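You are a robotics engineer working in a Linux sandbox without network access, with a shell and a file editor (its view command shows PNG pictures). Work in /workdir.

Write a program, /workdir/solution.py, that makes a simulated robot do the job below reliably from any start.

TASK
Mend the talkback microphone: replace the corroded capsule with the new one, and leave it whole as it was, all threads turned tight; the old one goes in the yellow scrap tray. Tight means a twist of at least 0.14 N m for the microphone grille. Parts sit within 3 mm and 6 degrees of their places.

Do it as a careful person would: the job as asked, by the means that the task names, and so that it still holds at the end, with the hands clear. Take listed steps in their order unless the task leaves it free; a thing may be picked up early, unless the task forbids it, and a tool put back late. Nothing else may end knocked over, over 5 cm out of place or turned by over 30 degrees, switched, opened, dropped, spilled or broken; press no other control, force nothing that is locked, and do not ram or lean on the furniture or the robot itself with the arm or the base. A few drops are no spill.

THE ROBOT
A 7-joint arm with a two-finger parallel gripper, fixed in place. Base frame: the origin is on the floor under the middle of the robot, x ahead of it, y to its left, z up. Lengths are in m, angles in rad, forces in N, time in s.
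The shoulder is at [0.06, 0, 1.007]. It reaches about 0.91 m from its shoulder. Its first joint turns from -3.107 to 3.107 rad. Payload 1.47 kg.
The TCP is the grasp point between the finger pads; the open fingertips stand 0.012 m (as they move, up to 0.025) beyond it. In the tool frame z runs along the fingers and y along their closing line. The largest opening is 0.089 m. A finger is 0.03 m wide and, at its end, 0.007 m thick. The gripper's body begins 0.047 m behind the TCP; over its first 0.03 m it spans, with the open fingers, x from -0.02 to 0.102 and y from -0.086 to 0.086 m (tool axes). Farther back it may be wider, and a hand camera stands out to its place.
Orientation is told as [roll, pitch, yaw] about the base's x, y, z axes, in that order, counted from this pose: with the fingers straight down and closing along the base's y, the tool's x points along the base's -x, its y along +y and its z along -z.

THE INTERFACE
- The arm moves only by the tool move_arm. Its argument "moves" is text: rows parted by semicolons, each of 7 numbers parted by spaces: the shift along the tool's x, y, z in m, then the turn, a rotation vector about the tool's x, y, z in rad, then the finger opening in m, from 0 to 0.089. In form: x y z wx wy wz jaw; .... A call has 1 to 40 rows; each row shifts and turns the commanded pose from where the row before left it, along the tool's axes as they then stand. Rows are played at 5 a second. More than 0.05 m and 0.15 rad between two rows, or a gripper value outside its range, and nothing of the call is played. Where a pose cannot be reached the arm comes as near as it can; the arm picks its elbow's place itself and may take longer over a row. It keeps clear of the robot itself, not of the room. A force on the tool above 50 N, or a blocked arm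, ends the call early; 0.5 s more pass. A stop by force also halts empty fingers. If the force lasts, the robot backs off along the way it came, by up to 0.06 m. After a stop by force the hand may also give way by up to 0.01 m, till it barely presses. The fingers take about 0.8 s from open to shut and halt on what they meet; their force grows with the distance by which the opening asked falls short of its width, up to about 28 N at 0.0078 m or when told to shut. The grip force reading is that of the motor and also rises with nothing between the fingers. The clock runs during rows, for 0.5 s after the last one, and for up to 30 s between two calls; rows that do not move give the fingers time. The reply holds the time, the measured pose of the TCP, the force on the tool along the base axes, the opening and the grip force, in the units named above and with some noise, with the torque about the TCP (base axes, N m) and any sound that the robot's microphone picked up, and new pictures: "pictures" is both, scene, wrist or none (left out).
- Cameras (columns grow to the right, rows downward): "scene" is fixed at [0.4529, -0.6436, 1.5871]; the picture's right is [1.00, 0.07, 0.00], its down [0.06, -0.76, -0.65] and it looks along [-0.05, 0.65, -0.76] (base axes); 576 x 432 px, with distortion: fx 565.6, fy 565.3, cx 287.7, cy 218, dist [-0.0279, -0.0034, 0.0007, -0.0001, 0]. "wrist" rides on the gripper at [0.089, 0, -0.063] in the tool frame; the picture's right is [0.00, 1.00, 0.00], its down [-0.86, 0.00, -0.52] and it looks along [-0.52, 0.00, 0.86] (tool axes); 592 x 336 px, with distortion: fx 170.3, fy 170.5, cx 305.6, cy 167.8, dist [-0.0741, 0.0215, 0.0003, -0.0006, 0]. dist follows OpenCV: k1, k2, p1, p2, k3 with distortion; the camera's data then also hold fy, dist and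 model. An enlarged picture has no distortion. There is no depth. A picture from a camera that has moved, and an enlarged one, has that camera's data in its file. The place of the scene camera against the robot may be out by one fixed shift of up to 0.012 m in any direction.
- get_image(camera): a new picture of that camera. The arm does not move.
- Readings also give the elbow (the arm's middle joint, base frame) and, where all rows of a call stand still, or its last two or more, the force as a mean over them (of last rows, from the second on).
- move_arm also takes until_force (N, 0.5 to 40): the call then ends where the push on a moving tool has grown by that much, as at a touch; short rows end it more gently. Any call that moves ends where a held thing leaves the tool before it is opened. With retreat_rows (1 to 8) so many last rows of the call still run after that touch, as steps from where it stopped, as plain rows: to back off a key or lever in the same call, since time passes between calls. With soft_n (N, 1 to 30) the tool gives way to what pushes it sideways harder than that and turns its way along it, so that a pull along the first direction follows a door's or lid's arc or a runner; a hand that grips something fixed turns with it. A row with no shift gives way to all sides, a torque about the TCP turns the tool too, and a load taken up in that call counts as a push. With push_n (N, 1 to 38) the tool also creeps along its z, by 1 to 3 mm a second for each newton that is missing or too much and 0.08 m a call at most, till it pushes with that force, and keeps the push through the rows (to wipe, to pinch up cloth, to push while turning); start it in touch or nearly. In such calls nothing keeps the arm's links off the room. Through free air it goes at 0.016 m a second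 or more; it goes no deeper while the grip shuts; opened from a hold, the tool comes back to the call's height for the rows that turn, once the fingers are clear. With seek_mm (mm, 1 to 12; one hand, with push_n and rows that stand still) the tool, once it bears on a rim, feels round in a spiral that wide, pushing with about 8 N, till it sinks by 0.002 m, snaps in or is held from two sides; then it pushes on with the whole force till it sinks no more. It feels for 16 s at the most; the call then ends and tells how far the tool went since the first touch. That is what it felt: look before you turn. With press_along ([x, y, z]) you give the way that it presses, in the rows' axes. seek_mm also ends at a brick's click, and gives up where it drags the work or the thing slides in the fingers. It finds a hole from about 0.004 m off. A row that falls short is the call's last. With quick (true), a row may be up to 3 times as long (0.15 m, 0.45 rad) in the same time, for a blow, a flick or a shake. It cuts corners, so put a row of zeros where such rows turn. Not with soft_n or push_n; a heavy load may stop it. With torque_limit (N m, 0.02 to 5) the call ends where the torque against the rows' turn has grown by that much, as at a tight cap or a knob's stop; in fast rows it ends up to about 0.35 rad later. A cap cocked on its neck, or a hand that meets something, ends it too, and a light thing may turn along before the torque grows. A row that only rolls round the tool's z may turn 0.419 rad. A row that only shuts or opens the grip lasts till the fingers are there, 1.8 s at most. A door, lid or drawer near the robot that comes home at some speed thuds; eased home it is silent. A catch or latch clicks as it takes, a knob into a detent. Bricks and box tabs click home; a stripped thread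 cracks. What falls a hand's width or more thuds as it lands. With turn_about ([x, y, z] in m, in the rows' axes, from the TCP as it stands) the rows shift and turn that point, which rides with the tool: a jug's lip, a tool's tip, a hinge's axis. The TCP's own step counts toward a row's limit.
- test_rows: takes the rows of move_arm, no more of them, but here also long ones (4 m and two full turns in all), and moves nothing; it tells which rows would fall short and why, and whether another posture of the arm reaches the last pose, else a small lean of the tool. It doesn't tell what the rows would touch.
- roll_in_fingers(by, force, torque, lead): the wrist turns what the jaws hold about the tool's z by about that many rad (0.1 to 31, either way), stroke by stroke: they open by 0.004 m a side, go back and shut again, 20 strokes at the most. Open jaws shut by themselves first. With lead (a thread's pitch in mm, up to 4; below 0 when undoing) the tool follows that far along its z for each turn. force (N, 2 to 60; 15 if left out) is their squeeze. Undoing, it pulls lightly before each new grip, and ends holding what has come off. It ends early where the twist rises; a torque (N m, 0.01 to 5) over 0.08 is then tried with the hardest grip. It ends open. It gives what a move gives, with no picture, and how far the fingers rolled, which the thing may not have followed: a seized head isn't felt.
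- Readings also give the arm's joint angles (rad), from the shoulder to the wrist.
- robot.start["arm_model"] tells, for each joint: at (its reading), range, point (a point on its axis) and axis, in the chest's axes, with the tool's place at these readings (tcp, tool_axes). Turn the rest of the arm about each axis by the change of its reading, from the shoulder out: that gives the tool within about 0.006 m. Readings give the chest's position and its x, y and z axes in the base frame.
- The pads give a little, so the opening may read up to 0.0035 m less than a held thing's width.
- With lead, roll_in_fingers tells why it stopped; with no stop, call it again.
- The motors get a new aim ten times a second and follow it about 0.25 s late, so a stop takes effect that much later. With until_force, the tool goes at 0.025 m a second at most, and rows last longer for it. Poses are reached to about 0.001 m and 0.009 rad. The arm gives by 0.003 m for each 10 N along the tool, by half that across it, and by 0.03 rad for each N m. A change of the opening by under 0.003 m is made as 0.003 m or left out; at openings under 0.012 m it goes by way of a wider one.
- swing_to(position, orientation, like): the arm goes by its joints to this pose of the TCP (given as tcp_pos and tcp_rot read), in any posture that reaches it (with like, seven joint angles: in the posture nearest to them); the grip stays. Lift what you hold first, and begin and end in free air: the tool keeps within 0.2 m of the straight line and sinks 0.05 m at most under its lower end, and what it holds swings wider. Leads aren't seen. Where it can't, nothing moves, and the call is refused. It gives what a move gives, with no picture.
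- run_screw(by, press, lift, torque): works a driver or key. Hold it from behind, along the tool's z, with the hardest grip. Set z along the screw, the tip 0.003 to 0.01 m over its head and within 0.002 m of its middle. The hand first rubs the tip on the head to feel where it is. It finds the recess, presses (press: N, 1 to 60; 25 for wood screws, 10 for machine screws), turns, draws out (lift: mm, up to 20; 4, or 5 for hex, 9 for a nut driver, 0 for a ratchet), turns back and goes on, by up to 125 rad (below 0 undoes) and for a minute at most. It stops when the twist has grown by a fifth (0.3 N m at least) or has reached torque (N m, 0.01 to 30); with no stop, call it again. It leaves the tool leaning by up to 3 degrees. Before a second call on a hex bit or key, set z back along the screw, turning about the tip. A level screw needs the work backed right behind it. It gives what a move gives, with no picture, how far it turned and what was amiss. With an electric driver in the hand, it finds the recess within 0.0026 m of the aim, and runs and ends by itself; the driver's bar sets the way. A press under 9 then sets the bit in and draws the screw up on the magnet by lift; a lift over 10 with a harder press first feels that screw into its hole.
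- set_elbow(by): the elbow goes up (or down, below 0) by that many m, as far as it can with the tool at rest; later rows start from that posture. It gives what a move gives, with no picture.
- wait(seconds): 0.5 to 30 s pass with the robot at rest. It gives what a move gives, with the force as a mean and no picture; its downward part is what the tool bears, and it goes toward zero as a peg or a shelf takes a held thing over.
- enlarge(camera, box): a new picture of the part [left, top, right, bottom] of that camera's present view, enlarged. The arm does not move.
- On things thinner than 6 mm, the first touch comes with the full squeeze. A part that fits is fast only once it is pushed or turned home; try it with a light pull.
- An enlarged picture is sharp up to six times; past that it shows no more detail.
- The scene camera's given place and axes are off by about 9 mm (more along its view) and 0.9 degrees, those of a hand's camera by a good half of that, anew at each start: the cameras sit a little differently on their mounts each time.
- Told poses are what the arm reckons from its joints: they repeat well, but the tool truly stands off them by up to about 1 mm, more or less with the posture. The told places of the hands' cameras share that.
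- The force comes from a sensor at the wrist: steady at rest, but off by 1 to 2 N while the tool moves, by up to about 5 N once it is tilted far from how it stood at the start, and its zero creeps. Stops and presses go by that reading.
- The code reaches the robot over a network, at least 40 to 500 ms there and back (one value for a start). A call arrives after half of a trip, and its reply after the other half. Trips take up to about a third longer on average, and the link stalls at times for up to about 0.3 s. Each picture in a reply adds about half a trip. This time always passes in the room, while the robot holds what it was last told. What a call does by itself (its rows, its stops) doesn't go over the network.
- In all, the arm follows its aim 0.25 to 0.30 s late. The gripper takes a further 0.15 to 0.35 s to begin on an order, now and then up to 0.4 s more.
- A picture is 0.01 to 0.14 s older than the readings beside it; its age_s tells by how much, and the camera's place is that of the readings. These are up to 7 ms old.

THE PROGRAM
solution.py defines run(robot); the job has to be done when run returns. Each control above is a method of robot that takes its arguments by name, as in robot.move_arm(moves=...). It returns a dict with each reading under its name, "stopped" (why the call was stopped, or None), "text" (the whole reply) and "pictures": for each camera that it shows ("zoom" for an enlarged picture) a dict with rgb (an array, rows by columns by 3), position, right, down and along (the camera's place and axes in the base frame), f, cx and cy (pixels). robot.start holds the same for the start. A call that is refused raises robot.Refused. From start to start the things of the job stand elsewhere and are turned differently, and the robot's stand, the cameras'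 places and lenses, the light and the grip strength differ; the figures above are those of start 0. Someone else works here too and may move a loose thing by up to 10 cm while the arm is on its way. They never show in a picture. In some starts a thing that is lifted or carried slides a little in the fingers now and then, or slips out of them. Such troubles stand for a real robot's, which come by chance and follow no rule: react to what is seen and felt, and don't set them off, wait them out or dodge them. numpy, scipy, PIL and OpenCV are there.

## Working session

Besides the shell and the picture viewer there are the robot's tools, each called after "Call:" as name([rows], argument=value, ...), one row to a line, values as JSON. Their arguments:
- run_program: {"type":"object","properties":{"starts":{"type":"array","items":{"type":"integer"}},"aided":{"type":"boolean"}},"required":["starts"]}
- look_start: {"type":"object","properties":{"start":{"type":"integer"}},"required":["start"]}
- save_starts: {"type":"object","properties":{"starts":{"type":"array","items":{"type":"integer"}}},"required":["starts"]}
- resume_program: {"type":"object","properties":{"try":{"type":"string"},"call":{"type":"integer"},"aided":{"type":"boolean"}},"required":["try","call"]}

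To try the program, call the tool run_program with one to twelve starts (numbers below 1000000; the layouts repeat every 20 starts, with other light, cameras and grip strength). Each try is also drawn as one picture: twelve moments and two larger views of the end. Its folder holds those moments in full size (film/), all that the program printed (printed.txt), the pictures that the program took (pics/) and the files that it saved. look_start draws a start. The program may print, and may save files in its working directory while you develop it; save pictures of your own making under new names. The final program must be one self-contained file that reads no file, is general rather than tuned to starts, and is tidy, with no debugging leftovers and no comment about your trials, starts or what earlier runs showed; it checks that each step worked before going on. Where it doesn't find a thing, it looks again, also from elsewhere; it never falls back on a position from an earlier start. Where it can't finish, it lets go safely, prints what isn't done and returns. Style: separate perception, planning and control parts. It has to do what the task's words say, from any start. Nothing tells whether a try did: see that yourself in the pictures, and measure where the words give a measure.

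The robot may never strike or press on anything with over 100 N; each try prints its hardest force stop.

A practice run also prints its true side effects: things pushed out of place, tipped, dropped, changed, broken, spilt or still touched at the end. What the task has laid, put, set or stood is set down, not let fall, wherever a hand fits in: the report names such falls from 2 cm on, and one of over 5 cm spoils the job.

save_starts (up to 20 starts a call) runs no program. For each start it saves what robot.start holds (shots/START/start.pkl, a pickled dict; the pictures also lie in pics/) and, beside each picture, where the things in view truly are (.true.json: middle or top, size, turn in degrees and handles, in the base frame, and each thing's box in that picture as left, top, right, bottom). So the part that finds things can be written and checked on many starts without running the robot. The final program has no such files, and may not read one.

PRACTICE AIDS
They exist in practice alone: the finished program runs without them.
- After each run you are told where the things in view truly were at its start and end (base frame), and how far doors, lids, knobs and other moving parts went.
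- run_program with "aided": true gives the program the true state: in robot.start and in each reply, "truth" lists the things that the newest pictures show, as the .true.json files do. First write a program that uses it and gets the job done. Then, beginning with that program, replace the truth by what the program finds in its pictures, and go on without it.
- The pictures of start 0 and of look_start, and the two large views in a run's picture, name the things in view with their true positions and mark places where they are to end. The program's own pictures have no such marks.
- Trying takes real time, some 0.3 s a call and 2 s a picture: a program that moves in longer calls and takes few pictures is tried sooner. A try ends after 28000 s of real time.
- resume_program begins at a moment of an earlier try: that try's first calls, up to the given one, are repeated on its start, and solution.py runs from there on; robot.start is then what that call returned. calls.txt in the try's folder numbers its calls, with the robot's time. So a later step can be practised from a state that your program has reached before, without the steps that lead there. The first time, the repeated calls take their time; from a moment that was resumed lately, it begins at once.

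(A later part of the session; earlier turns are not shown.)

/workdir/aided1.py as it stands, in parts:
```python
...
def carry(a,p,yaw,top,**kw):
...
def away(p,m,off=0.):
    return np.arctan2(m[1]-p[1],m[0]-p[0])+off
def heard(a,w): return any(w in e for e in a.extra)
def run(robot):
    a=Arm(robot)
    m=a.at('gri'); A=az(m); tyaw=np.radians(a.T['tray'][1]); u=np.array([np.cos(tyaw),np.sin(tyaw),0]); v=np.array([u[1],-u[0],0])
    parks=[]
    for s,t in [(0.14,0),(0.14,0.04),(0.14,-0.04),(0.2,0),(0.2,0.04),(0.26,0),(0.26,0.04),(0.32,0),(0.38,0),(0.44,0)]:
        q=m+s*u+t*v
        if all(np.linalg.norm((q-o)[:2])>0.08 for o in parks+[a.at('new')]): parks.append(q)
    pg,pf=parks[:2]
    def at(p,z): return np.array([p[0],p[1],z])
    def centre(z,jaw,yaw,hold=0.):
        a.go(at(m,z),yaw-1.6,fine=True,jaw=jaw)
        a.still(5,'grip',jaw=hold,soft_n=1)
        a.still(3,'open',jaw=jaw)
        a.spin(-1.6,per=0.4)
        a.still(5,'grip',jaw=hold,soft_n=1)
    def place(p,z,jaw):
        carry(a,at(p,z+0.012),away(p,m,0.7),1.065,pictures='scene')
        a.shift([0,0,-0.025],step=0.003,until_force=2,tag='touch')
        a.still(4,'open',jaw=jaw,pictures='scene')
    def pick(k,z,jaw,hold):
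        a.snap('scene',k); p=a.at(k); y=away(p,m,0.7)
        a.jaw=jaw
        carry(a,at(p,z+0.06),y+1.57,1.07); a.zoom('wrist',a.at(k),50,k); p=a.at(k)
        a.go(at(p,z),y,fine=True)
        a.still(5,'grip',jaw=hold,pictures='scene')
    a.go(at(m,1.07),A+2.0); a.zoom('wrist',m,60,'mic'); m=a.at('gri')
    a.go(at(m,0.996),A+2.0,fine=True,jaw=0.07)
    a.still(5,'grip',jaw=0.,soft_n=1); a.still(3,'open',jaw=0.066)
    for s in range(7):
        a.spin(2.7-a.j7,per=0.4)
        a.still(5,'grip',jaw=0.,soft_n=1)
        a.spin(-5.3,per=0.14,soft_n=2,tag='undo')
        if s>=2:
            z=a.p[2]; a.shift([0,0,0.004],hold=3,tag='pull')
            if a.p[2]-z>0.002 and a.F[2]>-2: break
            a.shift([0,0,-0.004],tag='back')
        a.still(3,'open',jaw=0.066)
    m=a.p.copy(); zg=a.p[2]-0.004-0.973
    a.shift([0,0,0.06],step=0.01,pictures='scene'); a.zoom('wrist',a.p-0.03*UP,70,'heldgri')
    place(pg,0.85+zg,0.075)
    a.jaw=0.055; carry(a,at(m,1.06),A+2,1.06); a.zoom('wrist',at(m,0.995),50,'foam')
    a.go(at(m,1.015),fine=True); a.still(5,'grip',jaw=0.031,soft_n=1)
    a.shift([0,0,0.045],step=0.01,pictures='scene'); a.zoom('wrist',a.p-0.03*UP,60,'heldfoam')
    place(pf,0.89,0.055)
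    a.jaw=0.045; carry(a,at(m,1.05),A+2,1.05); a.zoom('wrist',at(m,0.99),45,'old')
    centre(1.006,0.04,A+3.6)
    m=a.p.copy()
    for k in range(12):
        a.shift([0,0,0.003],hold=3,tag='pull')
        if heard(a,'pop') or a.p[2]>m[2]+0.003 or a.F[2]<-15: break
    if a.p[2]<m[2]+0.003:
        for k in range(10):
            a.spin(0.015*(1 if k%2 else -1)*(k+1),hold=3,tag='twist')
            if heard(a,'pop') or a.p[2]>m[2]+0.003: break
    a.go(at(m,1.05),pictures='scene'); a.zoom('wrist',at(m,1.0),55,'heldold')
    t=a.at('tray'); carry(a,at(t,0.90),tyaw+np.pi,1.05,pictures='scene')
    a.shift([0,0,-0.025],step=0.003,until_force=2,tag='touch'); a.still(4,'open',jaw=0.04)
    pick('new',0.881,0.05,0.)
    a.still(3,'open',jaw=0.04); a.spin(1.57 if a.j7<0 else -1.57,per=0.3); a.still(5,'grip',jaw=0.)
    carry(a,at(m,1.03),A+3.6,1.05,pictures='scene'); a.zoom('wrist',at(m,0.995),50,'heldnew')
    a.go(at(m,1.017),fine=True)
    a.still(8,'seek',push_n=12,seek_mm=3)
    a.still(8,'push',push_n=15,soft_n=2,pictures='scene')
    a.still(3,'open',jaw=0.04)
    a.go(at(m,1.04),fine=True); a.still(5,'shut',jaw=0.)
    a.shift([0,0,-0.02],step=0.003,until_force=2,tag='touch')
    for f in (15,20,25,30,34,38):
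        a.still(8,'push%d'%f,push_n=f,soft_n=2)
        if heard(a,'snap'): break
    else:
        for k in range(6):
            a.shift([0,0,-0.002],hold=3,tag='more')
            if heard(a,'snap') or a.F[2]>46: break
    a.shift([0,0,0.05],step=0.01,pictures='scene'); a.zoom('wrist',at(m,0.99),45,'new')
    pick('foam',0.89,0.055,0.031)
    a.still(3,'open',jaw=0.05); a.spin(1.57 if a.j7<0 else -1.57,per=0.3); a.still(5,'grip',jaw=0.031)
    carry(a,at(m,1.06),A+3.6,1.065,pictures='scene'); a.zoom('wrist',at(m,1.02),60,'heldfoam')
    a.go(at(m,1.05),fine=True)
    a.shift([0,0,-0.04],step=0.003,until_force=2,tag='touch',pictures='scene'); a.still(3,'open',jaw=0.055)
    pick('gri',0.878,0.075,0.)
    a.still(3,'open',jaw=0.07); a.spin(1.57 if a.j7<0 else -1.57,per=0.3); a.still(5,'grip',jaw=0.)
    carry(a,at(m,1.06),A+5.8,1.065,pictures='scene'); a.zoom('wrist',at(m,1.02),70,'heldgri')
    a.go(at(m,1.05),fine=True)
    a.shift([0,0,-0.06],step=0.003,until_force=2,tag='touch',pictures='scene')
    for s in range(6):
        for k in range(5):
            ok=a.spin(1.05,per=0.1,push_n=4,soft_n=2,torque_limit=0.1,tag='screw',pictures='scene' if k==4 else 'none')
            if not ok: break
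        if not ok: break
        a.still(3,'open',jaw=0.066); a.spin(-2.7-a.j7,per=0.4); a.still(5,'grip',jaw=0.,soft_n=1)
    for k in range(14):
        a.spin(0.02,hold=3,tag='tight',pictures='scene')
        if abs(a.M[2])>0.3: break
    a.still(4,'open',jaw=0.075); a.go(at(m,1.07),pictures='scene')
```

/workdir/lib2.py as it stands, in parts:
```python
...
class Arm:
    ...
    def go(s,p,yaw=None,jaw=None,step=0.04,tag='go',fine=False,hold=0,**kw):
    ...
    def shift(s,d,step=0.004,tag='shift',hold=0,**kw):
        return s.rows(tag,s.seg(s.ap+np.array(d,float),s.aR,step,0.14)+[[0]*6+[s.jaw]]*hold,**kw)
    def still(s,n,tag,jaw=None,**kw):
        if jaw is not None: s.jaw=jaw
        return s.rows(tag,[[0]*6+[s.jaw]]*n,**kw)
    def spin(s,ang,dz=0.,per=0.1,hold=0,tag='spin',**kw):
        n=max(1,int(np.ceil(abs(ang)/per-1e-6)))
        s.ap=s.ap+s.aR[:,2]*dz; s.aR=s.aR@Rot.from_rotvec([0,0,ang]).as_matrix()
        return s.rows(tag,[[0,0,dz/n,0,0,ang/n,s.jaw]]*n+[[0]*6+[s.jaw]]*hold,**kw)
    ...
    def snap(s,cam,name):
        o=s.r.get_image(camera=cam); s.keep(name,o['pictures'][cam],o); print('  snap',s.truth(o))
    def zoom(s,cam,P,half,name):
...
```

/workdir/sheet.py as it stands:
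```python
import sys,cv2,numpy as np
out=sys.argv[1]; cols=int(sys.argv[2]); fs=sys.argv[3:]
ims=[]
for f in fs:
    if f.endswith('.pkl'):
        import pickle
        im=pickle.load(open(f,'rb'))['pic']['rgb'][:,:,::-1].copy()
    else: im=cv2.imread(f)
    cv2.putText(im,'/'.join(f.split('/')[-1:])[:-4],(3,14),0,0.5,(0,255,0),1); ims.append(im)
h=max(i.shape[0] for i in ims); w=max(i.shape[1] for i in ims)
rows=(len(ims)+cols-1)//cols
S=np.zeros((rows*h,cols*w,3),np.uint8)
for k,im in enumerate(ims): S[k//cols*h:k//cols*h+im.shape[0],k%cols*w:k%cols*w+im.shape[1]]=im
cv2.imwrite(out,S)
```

Call:
run_program(starts=[0], aided=true)

```text
start 0: the program ran to its end; ended at 358 s after 174 calls; force stops 0; side effects: none; picture: runs/013_start0/film.png
truly, at the start (base frame, m): talkback microphone middle [0.45, -0.223, 0.916], turned -105.0 degrees; new capsule middle [0.552, -0.311, 0.865], turned -19.0 degrees; microphone grille middle [0.45, -0.223, 0.996], turned -105.0 degrees; yellow scrap tray top [0.615, -0.134, 0.854], turned -135.0 degrees
truly, at the end (base frame, m): talkback microphone middle [0.45, -0.224, 0.916], turned -105.0 degrees; foam liner middle [0.449, -0.223, 0.994], turned -114.0 degrees; microphone grille middle [0.45, -0.224, 0.996], turned -54.0 degrees; corroded capsule middle [0.615, -0.134, 0.869], turned 124.0 degrees; yellow scrap tray top [0.616, -0.134, 0.854], turned -135.0 degrees; yellow scrap tray middle [0.616, -0.134, 0.862], turned -135.0 degrees; vacuum tube middle [0.694, -0.31, 0.884], turned -135.0 degrees; pickup bobbin middle [0.587, -0.417, 0.858], turned 35.0 degrees; vacuum tube middle [0.726, -0.278, 0.884], turned -135.0 degrees; vacuum tube middle [0.759, -0.245, 0.884], turned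 -135.0 degrees; tube holder block middle [0.743, -0.261, 0.86], turned -45.0 degrees; tube tester test button middle [0.764, -0.403, 0.934], slid to -0.0 (shut 0.0, open 0.003); vacuum tube middle [0.791, -0.213, 0.884], turned -135.0 degrees; copper wire spool middle [0.442, -0.562, 0.87], turned -45.0 degrees
truly, parts that move: tube tester test button slides from 0 (shut) to 3 (open) mm: -0 at the start, -0 to -0 on the way, -0 at the end; pickup winder turns knob turns from 0 (shut) to 270 (open) degrees: 0 at the start, 0 to 0 on the way, 0 at the end; pickup winder speed knob turns from 0 (shut) to 270 (open) degrees: 0 at the start, 0 to 0 on the way, 0 at the end; pickup winder reset button slides from 0 (shut) to 3 (open) mm: -0 at the start, -0 to -0 on the way, -0 at the end; soldering station heat knob turns from 0 (shut) to 270 (open) degrees: 0 at the start, 0 to 0 on the way, 0 at the end; soldering station power switch turns from 0 (shut) to 50 (open) degrees: -0 at the start, -0 to -0 on the way, -0 at the end
.0 p[0.4508, -0.2239, 0.9918] r[-0.005, 0.0, 2.52] F[0.1, -0.0, 0.4] T[-0.05, 0.04, 0.16] o0.0541 g27.2 j7 0.12   |gri [0.45, -0.224, 0.997] y-40 t0
tight   t336.5 p[0.4508, -0.2239, 0.9918] r[-0.005, 0.0, 2.501] F[0.0, -0.1, 0.2] T[-0.07, 0.01, 0.16] o0.0541 g28.0 j7 0.13   |gri [0.45, -0.224, 0.997] y-41 t0
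tight   t338.0 p[0.4508, -0.2239, 0.9918] r[-0.003, 0.0, 2.48] F[-0.1, -0.0, 0.0] T[-0.04, 0.03, 0.13] o0.0541 g27.8 j7 0.15   |gri [0.45, -0.224, 0.997] y-42 t0
tight   t339.5 p[0.4508, -0.2239, 0.9918] r[-0.003, 0.0, 2.463] F[-0.0, -0.0, 0.3] T[-0.05, -0.03, 0.19] o0.0541 g27.4 j7 0.17   |gri [0.45, -0.224, 0.997] y-43 t0
tight   t341.0 p[0.4508, -0.2239, 0.9918] r[-0.004, 0.0, 2.444] F[-0.0, 0.1, 0.2] T[-0.08, -0.02, 0.18] o0.0541 g27.4 j7 0.19   |gri [0.45, -0.224, 0.996] y-44 t0
tight   t342.5 p[0.4508, -0.2239, 0.9918] r[-0.003, 0.0, 2.422] F[0.2, 0.1, 0.4] T[-0.05, 0.03, 0.21] o0.0541 g27.8 j7 0.21   |gri [0.45, -0.224, 0.996] y-45 t0
tight   t344.0 p[0.4508, -0.224, 0.9918] r[-0.004, 0.0, 2.402] F[-0.1, -0.1, 0.5] T[-0.06, 0.04, 0.2] o0.0541 g27.2 j7 0.23   |gri [0.45, -0.224, 0.996] y-46 t0
tight   t345.4 p[0.4508, -0.224, 0.9918] r[-0.004, 0.0, 2.381] F[-0.0, 0.0, 0.3] T[-0.05, 0.01, 0.21] o0.0541 g27.6 j7 0.25   |gri [0.45, -0.224, 0.996] y-48 t0
tight   t346.9 p[0.4508, -0.224, 0.9917] r[-0.003, 0.0, 2.361] F[-0.1, 0.1, 0.2] T[-0.1, -0.02, 0.23] o0.0541 g27.7 j7 0.27   |gri [0.45, -0.224, 0.996] y-49 t0
tight   t348.4 p[0.4507, -0.224, 0.9917] r[-0.004, 0.0, 2.342] F[0.0, 0.1, 0.2] T[-0.08, 0.01, 0.23] o0.0541 g27.7 j7 0.29   |gri [0.45, -0.224, 0.996] y-50 t0
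tight   t349.9 p[0.4507, -0.224, 0.9917] r[-0.003, 0.0, 2.323] F[-0.0, -0.2, 0.2] T[-0.06, -0.02, 0.25] o0.0541 g27.8 j7 0.31   |gri [0.45, -0.224, 0.996] y-51 t0
tight   t351.4 p[0.4507, -0.224, 0.9917] r[-0.004, 0.0, 2.304] F[-0.2, -0.1, -0.0] T[-0.04, -0.02, 0.25] o0.0541 g27.9 j7 0.33   |gri [0.45, -0.224, 0.996] y-52 t0
tight   t352.9 p[0.4507, -0.224, 0.9917] r[-0.004, 0.0, 2.285] F[0.0, 0.2, 0.3] T[-0.09, 0.02, 0.23] o0.0541 g27.6 j7 0.35   |gri [0.45, -0.224, 0.996] y-53 t0
tight   t354.4 p[0.4507, -0.224, 0.9917] r[-0.003, 0.0, 2.265] F[-0.0, 0.1, 0.1] T[-0.09, 0.03, 0.25] o0.0541 g28.1 j7 0.37   |gri [0.45, -0.224, 0.996] y-54 t0
open    t356.5 p[0.4507, -0.224, 0.9917] r[-0.003, 0.0, 2.257] F[0.1, 0.4, 0.0] T[-0.07, 0.02, 0.0] o0.0747 g0.0 j7 0.38  
go      t357.5 p[0.4502, -0.2226, 1.07] r[-0.003, 0.002, 2.258] F[0.3, 0.3, 0.0] T[-0.06, 0.03, 0.01] o0.0747 g0.0 j7 0.38
```

```bash
cd /workdir; cat > pr.sh <<'EOF'
#!/bin/bash
# compact view of a printed log
sed -E 's/ r\[[^]]*\]//; s/, /,/g; s/stopped in row [0-9]+: the //; s/ j7 [-0-9.]+//' "$1" | cut -c1-${2:-190}
EOF
chmod +x pr.sh; ./pr.sh runs/013_start0/printed.txt | grep -v -E "^(up|carry|go |go\+|open|spin)"
```

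```text
start   t0.0 p[0.3852,-0.0708,1.2408] F[-0.1,-0.1,-0.2] T[0.01,-0.01,0.0] o0.0888 g0.0   |mic [0.45,-0.223,0.916] y-105 t0 |new [0.552,-0.311,0.865] y-19 t0 |gri [0.45,-0.223,0.996] y-105 t0
  zoom 
grip    t7.7 p[0.4503,-0.2229,0.9959] F[-0.1,0.2,0.2] T[0.0,-0.03,0.0] o0.0536 g27.3  
grip    t13.3 p[0.4498,-0.2233,0.9962] F[0.1,-0.4,0.5] T[-0.06,-0.01,0.0] o0.0541 g28.4  
undo    t21.5 p[0.4499,-0.2228,0.9972] F[-1.1,0.8,2.7] T[-0.04,0.0,-0.03] o0.0541 g27.8   |gri [0.45,-0.223,0.998] y-161 t0
grip    t28.8 p[0.45,-0.2234,0.9966] F[0.1,0.1,0.2] T[-0.06,0.0,0.01] o0.0541 g27.6  
undo    t37.1 p[0.4501,-0.2232,0.9977] F[-0.5,0.2,2.7] T[-0.01,0.01,-0.03] o0.0541 g28.1   |gri [0.45,-0.223,0.999] y143 t0
grip    t44.4 p[0.4497,-0.2234,0.9973] F[-0.1,-0.2,-0.0] T[0.01,0.01,0.01] o0.0545 g27.2  
undo    t52.6 p[0.4501,-0.2231,0.9988] F[0.1,0.1,0.4] T[-0.05,0.01,-0.01] o0.0545 g28.1   |gri [0.45,-0.223,1.0] y87 t0
pull    t54.1 p[0.4501,-0.2231,0.9988] F[1.5,-1.0,-6.4] T[-0.01,-0.04,0.03] o0.0545 g27.5  
back    t55.1 p[0.4501,-0.2231,0.9988] F[-1.0,0.8,0.2] T[0.02,0.07,0.02] o0.0545 g28.2  
grip    t62.6 p[0.4502,-0.2236,0.9988] F[0.2,0.2,0.1] T[-0.02,0.05,0.0] o0.0541 g28.2  
undo    t70.8 p[0.4504,-0.2234,0.9995] F[0.5,0.4,0.1] T[-0.06,0.07,0.01] o0.0541 g27.8   |gri [0.45,-0.223,1.001] y31 t0
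pull    t72.5 p[0.4502,-0.2233,1.0031] F[0.1,0.0,-0.2] T[0.01,0.03,0.0] o0.0541 g27.7   |gri [0.45,-0.223,1.005] y30 t0
shift   t74.5 p[0.4499,-0.2233,1.0634] F[0.1,0.3,-0.1] T[-0.05,0.02,0.0] o0.0541 g28.0   |foam [0.45,-0.223,0.994] y-105 t0 |gri [0.45,-0.223,1.065] y30 t0
  zoom 
touch   t84.7 p[0.3507,-0.3221,0.8768] F[0.3,0.6,0.5] T[-0.07,0.05,0.01] o0.0541 g28.3 ['force on the tool changed by as much as was asked; the commanded pos']  |gri [0.351,-0.322,0.878] y17
  zoom 
grip    t96.3 p[0.4503,-0.2233,1.0151] F[0.1,0.2,0.1] T[-0.09,0.02,0.0] o0.0363 g16.3  
shift   t98.0 p[0.4495,-0.2231,1.0605] F[0.2,0.2,0.1] T[-0.03,0.03,0.0] o0.0363 g16.0   |foam [0.449,-0.223,1.039] y-105 t0 |old [0.45,-0.223,0.99] y-105 t0
  zoom 
touch   t105.0 p[0.2659,-0.407,0.8903] F[0.1,0.2,0.5] T[-0.02,0.03,0.01] o0.0363 g16.6 ['force on the tool changed by as much as was asked; the commanded pos']  |foam [0.266,-0.407,0.869] y-
  zoom 
grip    t117.1 p[0.4502,-0.2236,1.0063] F[-0.7,0.2,0.6] T[-0.05,0.05,0.0] o0.0248 g27.6  
grip    t122.4 p[0.4502,-0.2235,1.0063] F[-0.1,-0.0,0.2] T[-0.03,-0.05,0.02] o0.0248 g27.9  
pull    t123.8 p[0.4502,-0.2235,1.0064] F[1.2,-0.7,-6.2] T[-0.06,-0.06,0.02] o0.0248 g27.6  
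pull    t125.2 p[0.4522,-0.2246,1.0189] F[1.1,-0.6,-12.0] T[-0.01,0.04,0.0] o0.0248 g27.5 ['heard: pop']  |old [0.452,-0.225,1.003] y-105 t0
  zoom 
touch   t134.9 p[0.6153,-0.1347,0.8856] F[-0.6,0.6,0.6] T[-0.06,-0.05,0.0] o0.0248 g28.2 ['force on the tool changed by as much as was asked; the commanded pos']  |old [0.615,-0.134,0.869] y
  snap 
  zoom 
grip    t154.7 p[0.5521,-0.311,0.8815] F[0.0,0.4,0.4] T[-0.02,-0.03,0.01] o0.0248 g28.0  
grip    t160.4 p[0.5524,-0.3111,0.8815] F[0.5,0.6,0.2] T[-0.09,0.1,0.0] o0.0248 g28.0  
  zoom 
seek    t175.4 p[0.4491,-0.2232,1.013] F[-0.1,0.8,7.0] T[-0.08,-0.2,0.0] o0.0248 g28.4 ['the tool went since the first touch: [-0.0016,0.0005,0.001]','stopped in row 8: it sank and bears aga
push    t177.6 p[0.4502,-0.2238,1.0118] F[-0.5,1.6,13.0] T[-0.01,0.08,0.0] o0.0248 g27.9   |new [0.45,-0.224,0.991] y68 t1
shut    t184.7 p[0.4501,-0.2227,1.0398] F[0.4,0.1,0.3] T[-0.04,0.07,0.01] o0.0000 g22.7  
touch   t186.2 p[0.4504,-0.2228,1.031] F[-0.4,0.7,1.4] T[-0.11,-0.04,0.0] o0.0000 g21.5 ['force on the tool changed by as much as was asked; the commanded pos'] 
push15  t188.5 p[0.4506,-0.2229,1.0306] F[-2.1,2.0,12.9] T[-0.07,0.13,0.01] o0.0000 g21.5  
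push20  t190.7 p[0.4506,-0.2229,1.0305] F[-1.5,1.9,19.0] T[-0.02,0.11,0.0] o0.0000 g21.9  
push25  t193.0 p[0.4505,-0.2227,1.0305] F[-1.8,1.6,24.1] T[-0.02,0.12,0.0] o0.0000 g21.9  
push30  t195.2 p[0.4504,-0.2226,1.0303] F[-1.5,1.5,28.9] T[-0.05,0.06,0.0] o0.0000 g21.8   |new [0.45,-0.224,0.991] y68 t1
push34  t197.4 p[0.4505,-0.2223,1.0294] F[-1.1,1.1,32.9] T[-0.02,0.07,0.0] o0.0000 g21.8 ['heard: snap']  |new [0.45,-0.223,0.99] y68 t0
shift   t199.3 p[0.4471,-0.2211,1.0542] F[-0.2,0.4,0.0] T[-0.06,-0.02,0.0] o0.0000 g22.7   |new [0.45,-0.224,0.99] y68 t0
  zoom 
  snap 
  zoom 
grip    t212.0 p[0.2662,-0.407,0.8906] F[-0.1,0.1,0.4] T[-0.02,0.02,0.0] o0.0407 g0.4   |foam [0.266,-0.407,0.869] y-107 t0
grip    t217.9 p[0.2664,-0.4073,0.8908] F[-0.0,0.1,1.0] T[-0.03,-0.03,0.0] o0.0315 g2.2   |foam [0.266,-0.407,0.869] y-108 t0
  zoom 
touch   t227.3 p[0.4505,-0.223,1.0455] F[0.0,0.7,0.3] T[-0.12,0.01,0.0] o0.0315 g2.1 ['force on the tool changed by as much as was asked; the commanded pos']  |foam [0.45,-0.223,1.025] y-108
  snap 
  zoom 
grip    t240.1 p[0.3508,-0.3223,0.8784] F[0.1,0.6,0.4] T[-0.08,-0.01,0.0] o0.0541 g27.5  
grip    t245.9 p[0.3507,-0.3227,0.8785] F[-0.2,0.6,0.4] T[-0.07,-0.03,0.0] o0.0541 g27.7   |gri [0.351,-0.323,0.878] y177 t0
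  zoom 
touch   t260.2 p[0.4502,-0.2236,1.0011] F[-0.2,0.3,0.3] T[-0.05,0.04,0.0] o0.0541 g27.6 ['force on the tool changed by as much as was asked; the commanded po']  |foam [0.449,-0.223,0.994] y-
screw   t263.5 p[0.4502,-0.2236,1.0009] F[-0.7,0.4,2.8] T[-0.08,0.01,0.02] o0.0541 g27.6   |gri [0.45,-0.224,1.001] y-115 t0
screw   t266.3 p[0.4502,-0.2235,1.0006] F[-1.2,0.7,4.9] T[-0.07,0.05,0.03] o0.0541 g27.9   |gri [0.45,-0.224,1.0] y-175 t0
screw   t269.1 p[0.4504,-0.2234,1.0004] F[-0.2,-0.1,3.1] T[0.0,0.03,0.03] o0.0541 g27.9   |gri [0.45,-0.224,1.0] y124 t0
screw   t272.0 p[0.4505,-0.2234,1.0002] F[0.2,0.2,3.1] T[-0.04,0.09,0.04] o0.0541 g27.9   |gri [0.45,-0.224,1.0] y64 t0
screw   t274.8 p[0.4505,-0.2234,0.9999] F[-0.7,0.5,4.5] T[0.0,0.04,0.03] o0.0541 g27.8   |gri [0.45,-0.224,1.0] y4 t0
grip    t282.4 p[0.4503,-0.2234,0.9985] F[-0.3,0.4,0.3] T[-0.09,-0.06,0.0] o0.0541 g27.4  
screw   t285.2 p[0.4505,-0.2234,0.9982] F[-2.1,1.0,5.6] T[-0.03,0.04,0.03] o0.0541 g27.8   |gri [0.45,-0.224,0.999] y-56 t0
screw   t288.1 p[0.4506,-0.2235,0.9979] F[-1.4,0.0,3.7] T[0.0,0.04,0.04] o0.0541 g27.7   |gri [0.45,-0.224,0.999] y-117 t0
screw   t290.9 p[0.4506,-0.2237,0.9977] F[-0.7,-1.7,3.2] T[0.0,0.07,0.03] o0.0541 g28.0   |gri [0.45,-0.224,0.999] y-177 t0
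screw   t293.8 p[0.4503,-0.2236,0.9974] F[-2.3,0.7,3.7] T[-0.01,-0.24,0.02] o0.0541 g28.2   |gri [0.45,-0.224,0.999] y123 t0
screw   t296.6 p[0.4502,-0.2235,0.9972] F[-1.4,0.5,3.5] T[-0.01,0.05,0.03] o0.0541 g27.2   |gri [0.45,-0.224,0.998] y63 t0
grip    t303.8 p[0.4501,-0.2231,0.9954] F[-0.4,0.1,0.1] T[-0.08,-0.01,0.01] o0.0541 g27.7  
screw   t306.6 p[0.4504,-0.2231,0.9951] F[-1.3,0.5,3.9] T[0.0,0.04,0.03] o0.0541 g27.9   |gri [0.45,-0.224,0.998] y2 t0
screw   t309.4 p[0.4505,-0.2233,0.9948] F[0.0,-1.1,3.5] T[-0.02,0.1,0.03] o0.0541 g28.0   |gri [0.45,-0.224,0.998] y-58 t0
screw   t312.3 p[0.4504,-0.2236,0.9946] F[-1.0,-0.7,3.3] T[-0.02,-0.2,0.01] o0.0541 g27.5   |gri [0.45,-0.224,0.998] y-118 t0
screw   t315.1 p[0.4504,-0.2239,0.9941] F[-0.5,-0.9,4.4] T[-0.06,0.11,0.03] o0.0541 g28.0   |gri [0.45,-0.224,0.997] y-178 t0
screw   t317.9 p[0.4502,-0.2236,0.9939] F[-1.3,0.4,4.4] T[-0.02,0.08,0.03] o0.0541 g27.5   |gri [0.45,-0.224,0.997] y122 t0
grip    t325.6 p[0.45,-0.2231,0.9925] F[0.1,0.3,0.3] T[-0.08,0.03,0.0] o0.0541 g28.3  
screw   t328.4 p[0.4506,-0.223,0.9922] F[0.5,0.6,4.7] T[-0.03,0.05,0.03] o0.0541 g27.4   |gri [0.45,-0.224,0.997] y62 t0
screw   t331.2 p[0.4509,-0.2235,0.992] F[2.3,-1.9,2.9] T[-0.06,0.07,0.03] o0.0541 g27.2   |gri [0.45,-0.224,0.997] y1 t0
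screw   t333.6 p[0.4508,-0.2239,0.9918] F[0.3,0.1,0.5] T[-0.06,0.01,-0.14] o0.0541 g27.6 ['torque grew by the amount asked; the commanded pose is now the measu']  |gri [0.45,-0.224,0.997] y-
tight   t335.0 p[0.4508,-0.2239,0.9918] F[0.1,-0.0,0.4] T[-0.05,0.04,0.16] o0.0541 g27.2   |gri [0.45,-0.224,0.997] y-40 t0
tight   t336.5 p[0.4508,-0.2239,0.9918] F[0.0,-0.1,0.2] T[-0.07,0.01,0.16] o0.0541 g28.0   |gri [0.45,-0.224,0.997] y-41 t0
tight   t338.0 p[0.4508,-0.2239,0.9918] F[-0.1,-0.0,0.0] T[-0.04,0.03,0.13] o0.0541 g27.8   |gri [0.45,-0.224,0.997] y-42 t0
tight   t339.5 p[0.4508,-0.2239,0.9918] F[-0.0,-0.0,0.3] T[-0.05,-0.03,0.19] o0.0541 g27.4   |gri [0.45,-0.224,0.997] y-43 t0
tight   t341.0 p[0.4508,-0.2239,0.9918] F[-0.0,0.1,0.2] T[-0.08,-0.02,0.18] o0.0541 g27.4   |gri [0.45,-0.224,0.996] y-44 t0
tight   t342.5 p[0.4508,-0.2239,0.9918] F[0.2,0.1,0.4] T[-0.05,0.03,0.21] o0.0541 g27.8   |gri [0.45,-0.224,0.996] y-45 t0
tight   t344.0 p[0.4508,-0.224,0.9918] F[-0.1,-0.1,0.5] T[-0.06,0.04,0.2] o0.0541 g27.2   |gri [0.45,-0.224,0.996] y-46 t0
tight   t345.4 p[0.4508,-0.224,0.9918] F[-0.0,0.0,0.3] T[-0.05,0.01,0.21] o0.0541 g27.6   |gri [0.45,-0.224,0.996] y-48 t0
tight   t346.9 p[0.4508,-0.224,0.9917] F[-0.1,0.1,0.2] T[-0.1,-0.02,0.23] o0.0541 g27.7   |gri [0.45,-0.224,0.996] y-49 t0
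tight   t348.4 p[0.4507,-0.224,0.9917] F[0.0,0.1,0.2] T[-0.08,0.01,0.23] o0.0541 g27.7   |gri [0.45,-0.224,0.996] y-50 t0
tight   t349.9 p[0.4507,-0.224,0.9917] F[-0.0,-0.2,0.2] T[-0.06,-0.02,0.25] o0.0541 g27.8   |gri [0.45,-0.224,0.996] y-51 t0
tight   t351.4 p[0.4507,-0.224,0.9917] F[-0.2,-0.1,-0.0] T[-0.04,-0.02,0.25] o0.0541 g27.9   |gri [0.45,-0.224,0.996] y-52 t0
tight   t352.9 p[0.4507,-0.224,0.9917] F[0.0,0.2,0.3] T[-0.09,0.02,0.23] o0.0541 g27.6   |gri [0.45,-0.224,0.996] y-53 t0
tight   t354.4 p[0.4507,-0.224,0.9917] F[-0.0,0.1,0.1] T[-0.09,0.03,0.25] o0.0541 g28.1   |gri [0.45,-0.224,0.996] y-54 t0
```

```bash
cd /workdir; ./pr.sh runs/013_start0/printed.txt 260| awk '/^shift   t199/,/^grip    t240/' ; ls runs/013_start0/*.pkl | wc -l; python3 sheet.py tmp/a.png 4 $(ls runs/013_start0/*.pkl | grep -v -E "_(007|011|014)" ); python3 -c "
import cv2; im=cv2.imread('tmp/a.png'); print(im.shape); cv2.imwrite('tmp/a.png',cv2.resize(im,None,fx=0.75,fy=0.75,interpolation=cv2.INTER_AREA))"
```

```text
shift   t199.3 p[0.4471,-0.2211,1.0542] F[-0.2,0.4,0.0] T[-0.06,-0.02,0.0] o0.0000 g22.7   |new [0.45,-0.224,0.99] y68 t0
  zoom 
  snap 
up      t201.0 p[0.4466,-0.2213,1.0701] F[-0.2,0.5,0.3] T[-0.08,-0.03,0.01] o0.0552 g0.0  
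carry   t203.4 p[0.2667,-0.4065,1.0692] F[-0.3,0.2,0.4] T[-0.04,-0.03,0.01] o0.0552 g0.0  
go      t204.7 p[0.2654,-0.4072,0.9508] F[-0.2,0.3,0.7] T[-0.06,-0.02,0.01] o0.0552 g0.0  
  zoom 
go      t208.1 p[0.2654,-0.4069,0.8898] F[-0.2,0.3,0.5] T[-0.05,-0.03,0.01] o0.0552 g0.2  
go+     t209.1 p[0.2661,-0.4069,0.8902] F[-0.2,0.3,-0.1] T[-0.05,-0.03,0.01] o0.0552 g0.0  
grip    t212.0 p[0.2662,-0.407,0.8906] F[-0.1,0.1,0.4] T[-0.02,0.02,0.0] o0.0407 g0.4   |foam [0.266,-0.407,0.869] y-107 t0
open    t213.9 p[0.2662,-0.407,0.8905] F[-0.1,0.1,0.3] T[-0.03,-0.01,0.0] o0.0497 g0.1  
spin    t215.7 p[0.2662,-0.4067,0.8904] F[-0.1,0.2,0.7] T[-0.04,-0.02,0.0] o0.0497 g0.0  
grip    t217.9 p[0.2664,-0.4073,0.8908] F[-0.0,0.1,1.0] T[-0.03,-0.03,0.0] o0.0315 g2.2   |foam [0.266,-0.407,0.869] y-108 t0
up      t220.4 p[0.2661,-0.4074,1.0647] F[0.1,0.2,0.1] T[-0.04,0.01,-0.01] o0.0315 g2.2   |foam [0.266,-0.407,1.043] y-108 t0
carry   t222.8 p[0.4503,-0.2236,1.0653] F[-0.2,0.5,0.6] T[-0.07,-0.04,0.01] o0.0315 g1.9   |foam [0.45,-0.224,1.044] y-107 t0
go      t223.7 p[0.4499,-0.2238,1.0608] F[-0.1,0.6,0.6] T[-0.1,-0.02,0.0] o0.0315 g2.1   |foam [0.45,-0.224,1.039] y-106 t0
  zoom 
go      t224.9 p[0.45,-0.2233,1.05] F[-0.4,0.6,0.4] T[-0.11,-0.06,0.0] o0.0315 g1.6   |foam [0.45,-0.223,1.028] y-106 t0
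go+     t225.9 p[0.4501,-0.2231,1.0501] F[-0.1,0.6,0.3] T[-0.1,-0.01,0.0] o0.0315 g1.9  
touch   t227.3 p[0.4505,-0.223,1.0455] F[0.0,0.7,0.3] T[-0.12,0.01,0.0] o0.0315 g2.1 ['force on the tool changed by as much as was asked; the commanded pos']  |foam [0.45,-0.223,1.025] y-108 t1
open    t229.2 p[0.4506,-0.2231,1.0456] F[0.1,0.6,0.5] T[-0.08,-0.01,0.01] o0.0545 g0.0   |foam [0.449,-0.224,0.994] y-114 t0
  snap 
up      t230.3 p[0.4501,-0.2229,1.0702] F[-0.2,0.6,0.2] T[-0.11,-0.02,0.0] o0.0743 g0.1  
carry   t232.0 p[0.3513,-0.3223,1.0692] F[0.1,0.3,-0.1] T[-0.06,0.01,0.01] o0.0743 g0.0  
go      t233.4 p[0.3509,-0.3223,0.9383] F[0.1,0.0,0.7] T[-0.03,-0.01,0.01] o0.0743 g0.1  
  zoom 
go      t236.8 p[0.3507,-0.3219,0.8775] F[0.0,0.7,0.7] T[-0.12,0.01,0.01] o0.0743 g0.0  
go+     t237.8 p[0.3508,-0.3224,0.8783] F[0.4,0.4,0.4] T[-0.07,0.05,0.01] o0.0743 g0.1  
grip    t240.1 p[0.3508,-0.3223,0.8784] F[0.1,0.6,0.4] T[-0.08,-0.01,0.0] o0.0541 g27.5  
16
(1728, 2368, 3)
```

View /workdir/tmp/a.png

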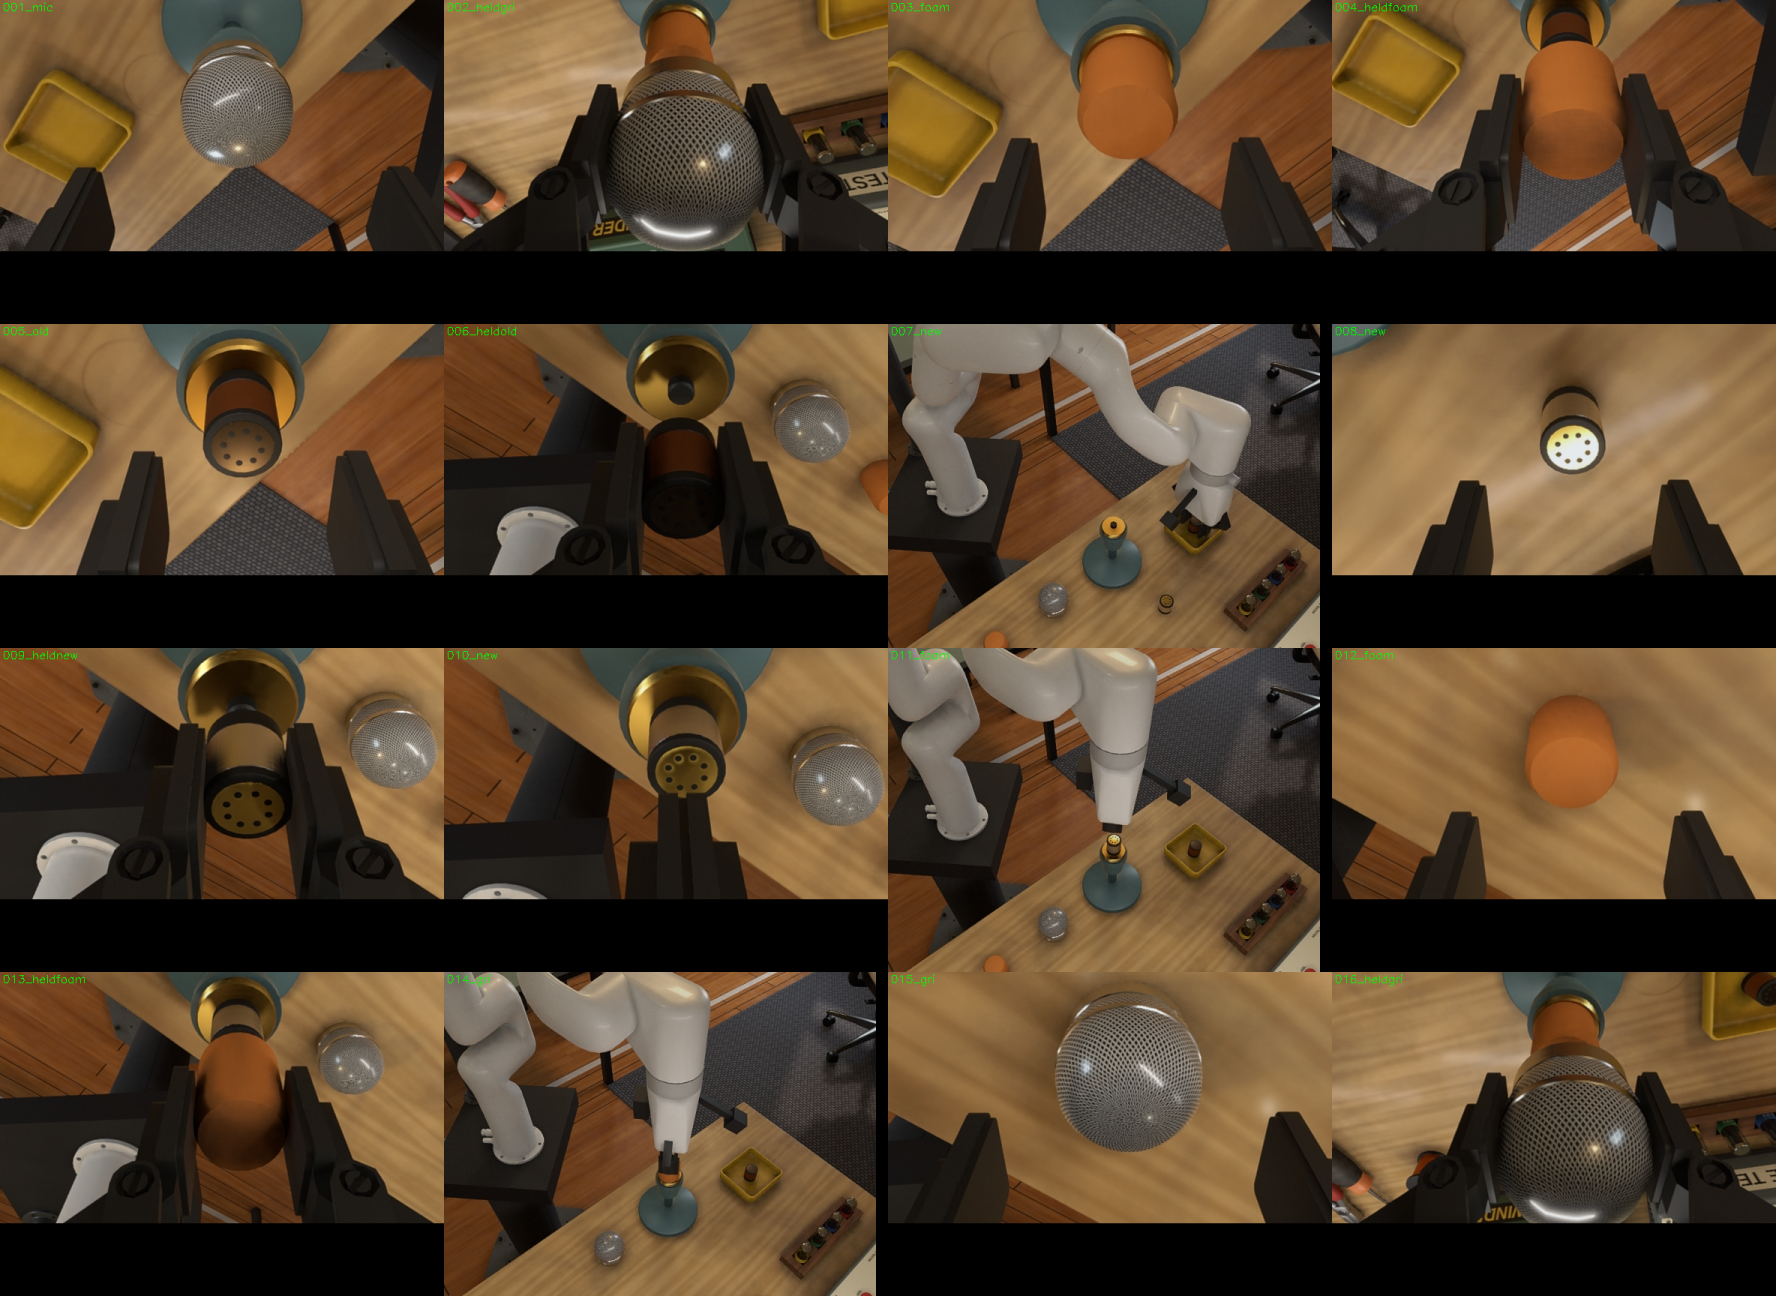

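```bash
cd /workdir; python3 - <<'EOF'
s=open('aided1.py').read()
s=s.replace("""    a.go(at(m,1.07),A+2.0); a.zoom('wrist',m,60,'mic'); m=a.at('gri')
    a.go(at(m,0.996),A+2.0,fine=True,jaw=0.07)
""","""    def check(k):
        d=a.at(k)-a.p
        print('   HELD',k,(a.R.T@d).round(4),a.T[k][1:])
        if np.linalg.norm(d)>0.04:
            a.snap('scene','lost'); a.snap('wrist','lost'); a.zoom('scene',a.at(k),40,'lost'); raise Lost()
    for i in range(4):
        a.go(at(m,1.075),A+0.5+i*np.pi/2,step=0.05); a.snap('wrist','survey'); a.zoom('wrist',at(m,0.95),55,'mic')
    m=a.at('gri')
    a.go(at(m,0.996),fine=True,jaw=0.07)
""")
s=s.replace("def run(robot):\n","class Lost(Exception): pass\ndef run(robot):\n    try: job(robot)\n    except Lost: print('LOST')\ndef job(robot):\n")
s=s.replace("""    def place(p,z,jaw):
        carry(a,at(p,z+0.012),away(p,m,0.7),1.065,pictures='scene')
""","""    def place(p,z,jaw,k):
        carry(a,at(p,z+0.012),away(p,m,0.7),1.065,pictures='wrist'); check(k)
""").replace("0.85+zg,0.075)","0.85+zg,0.075,'gri')").replace("place(pf,0.89,0.055)","place(pf,0.89,0.055,'foam')")
s=s.replace("a.still(4,'open',jaw=jaw,pictures='scene')","a.still(1,'open',jaw=jaw)")
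s=s.replace("a.still(5,'grip'","a.still(2,'grip'").replace("a.still(3,'open'","a.still(1,'open'").replace("a.still(4,'open'","a.still(1,'open'").replace("a.still(5,'shut'","a.still(1,'shut'")
s=s.replace("a.still(2,'grip',jaw=hold,pictures='scene')","a.still(2,'grip',jaw=hold)")
s=s.replace("step=0.01,pictures='scene'); a.zoom","step=0.01); a.zoom")
s=s.replace("tyaw+np.pi,1.05,pictures='scene')","tyaw+np.pi,1.05,pictures='wrist'); check('old')")
s=s.replace("carry(a,at(m,1.03),A+3.6,1.05,pictures='scene'); a.zoom('wrist',at(m,0.995),50,'heldnew')","carry(a,at(m,1.045),A+3.6,1.05); a.zoom('wrist',at(m,1.0),45,'heldnew'); check('new')")
s=s.replace("""    pick('foam',0.89,0.055,0.031)
    a.still(1,'open',jaw=0.05); a.spin(1.57 if a.j7<0 else -1.57,per=0.3); a.still(2,'grip',jaw=0.031)
    carry(a,at(m,1.06),A+3.6,1.065,pictures='scene'); a.zoom('wrist',at(m,1.02),60,'heldfoam')
""","""    FJ=[0.0355,0.0345,0.0335][int(a.T['mic'][1])%3]; print('FJ',FJ)
    pick('foam',0.89,0.055,FJ); a.still(4,'wait')
    carry(a,at(m,1.065),A+3.6,1.065); a.zoom('wrist',at(m,1.02),55,'heldfoam'); check('foam')
    m=m-(a.at('foam')-a.p)*[1,1,0]
""")
s=s.replace("a.shift([0,0,-0.04],step=0.003,until_force=2,tag='touch',pictures='scene'); a.still(1,'open',jaw=0.055)","a.shift([0,0,-0.04],step=0.003,until_force=1.5,tag='touch'); a.still(1,'open',jaw=0.055); m=a.at('mic'); a.go(at(m,1.06)); a.zoom('wrist',at(m,0.995),50,'foam')")
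s=s.replace("carry(a,at(m,1.06),A+5.8,1.065,pictures='scene'); a.zoom('wrist',at(m,1.02),70,'heldgri')","carry(a,at(m,1.065),A+5.8,1.065); a.zoom('wrist',at(m,1.03),70,'heldgri'); check('gri')")
s=s.replace("""        for k in range(5):
            ok=a.spin(1.05,per=0.1,push_n=4,soft_n=2,torque_limit=0.1,tag='screw',pictures='scene' if k==4 else 'none')
            if not ok: break
""","""        ok=a.spin(5.3,per=0.14,push_n=4,soft_n=2,torque_limit=0.1,tag='screw')
""")
s=s.replace("""    for k in range(14):
        a.spin(0.02,hold=3,tag='tight',pictures='scene')
        if abs(a.M[2])>0.3: break
""","""    for k in range(10):
        a.spin(0.08,per=0.04,hold=2,tag='tight')
        if abs(a.M[2])>0.4 or heard(a,'heard'): break
""")
s=s.replace("for f in (15,20,25,30,34,38):","for f in (20,26,32,38):")
open('aided2.py','w').write(s)
EOF
cat lib2.py aided2.py > solution.py; python3 -c "import solution"
```

```text
(no output)
```

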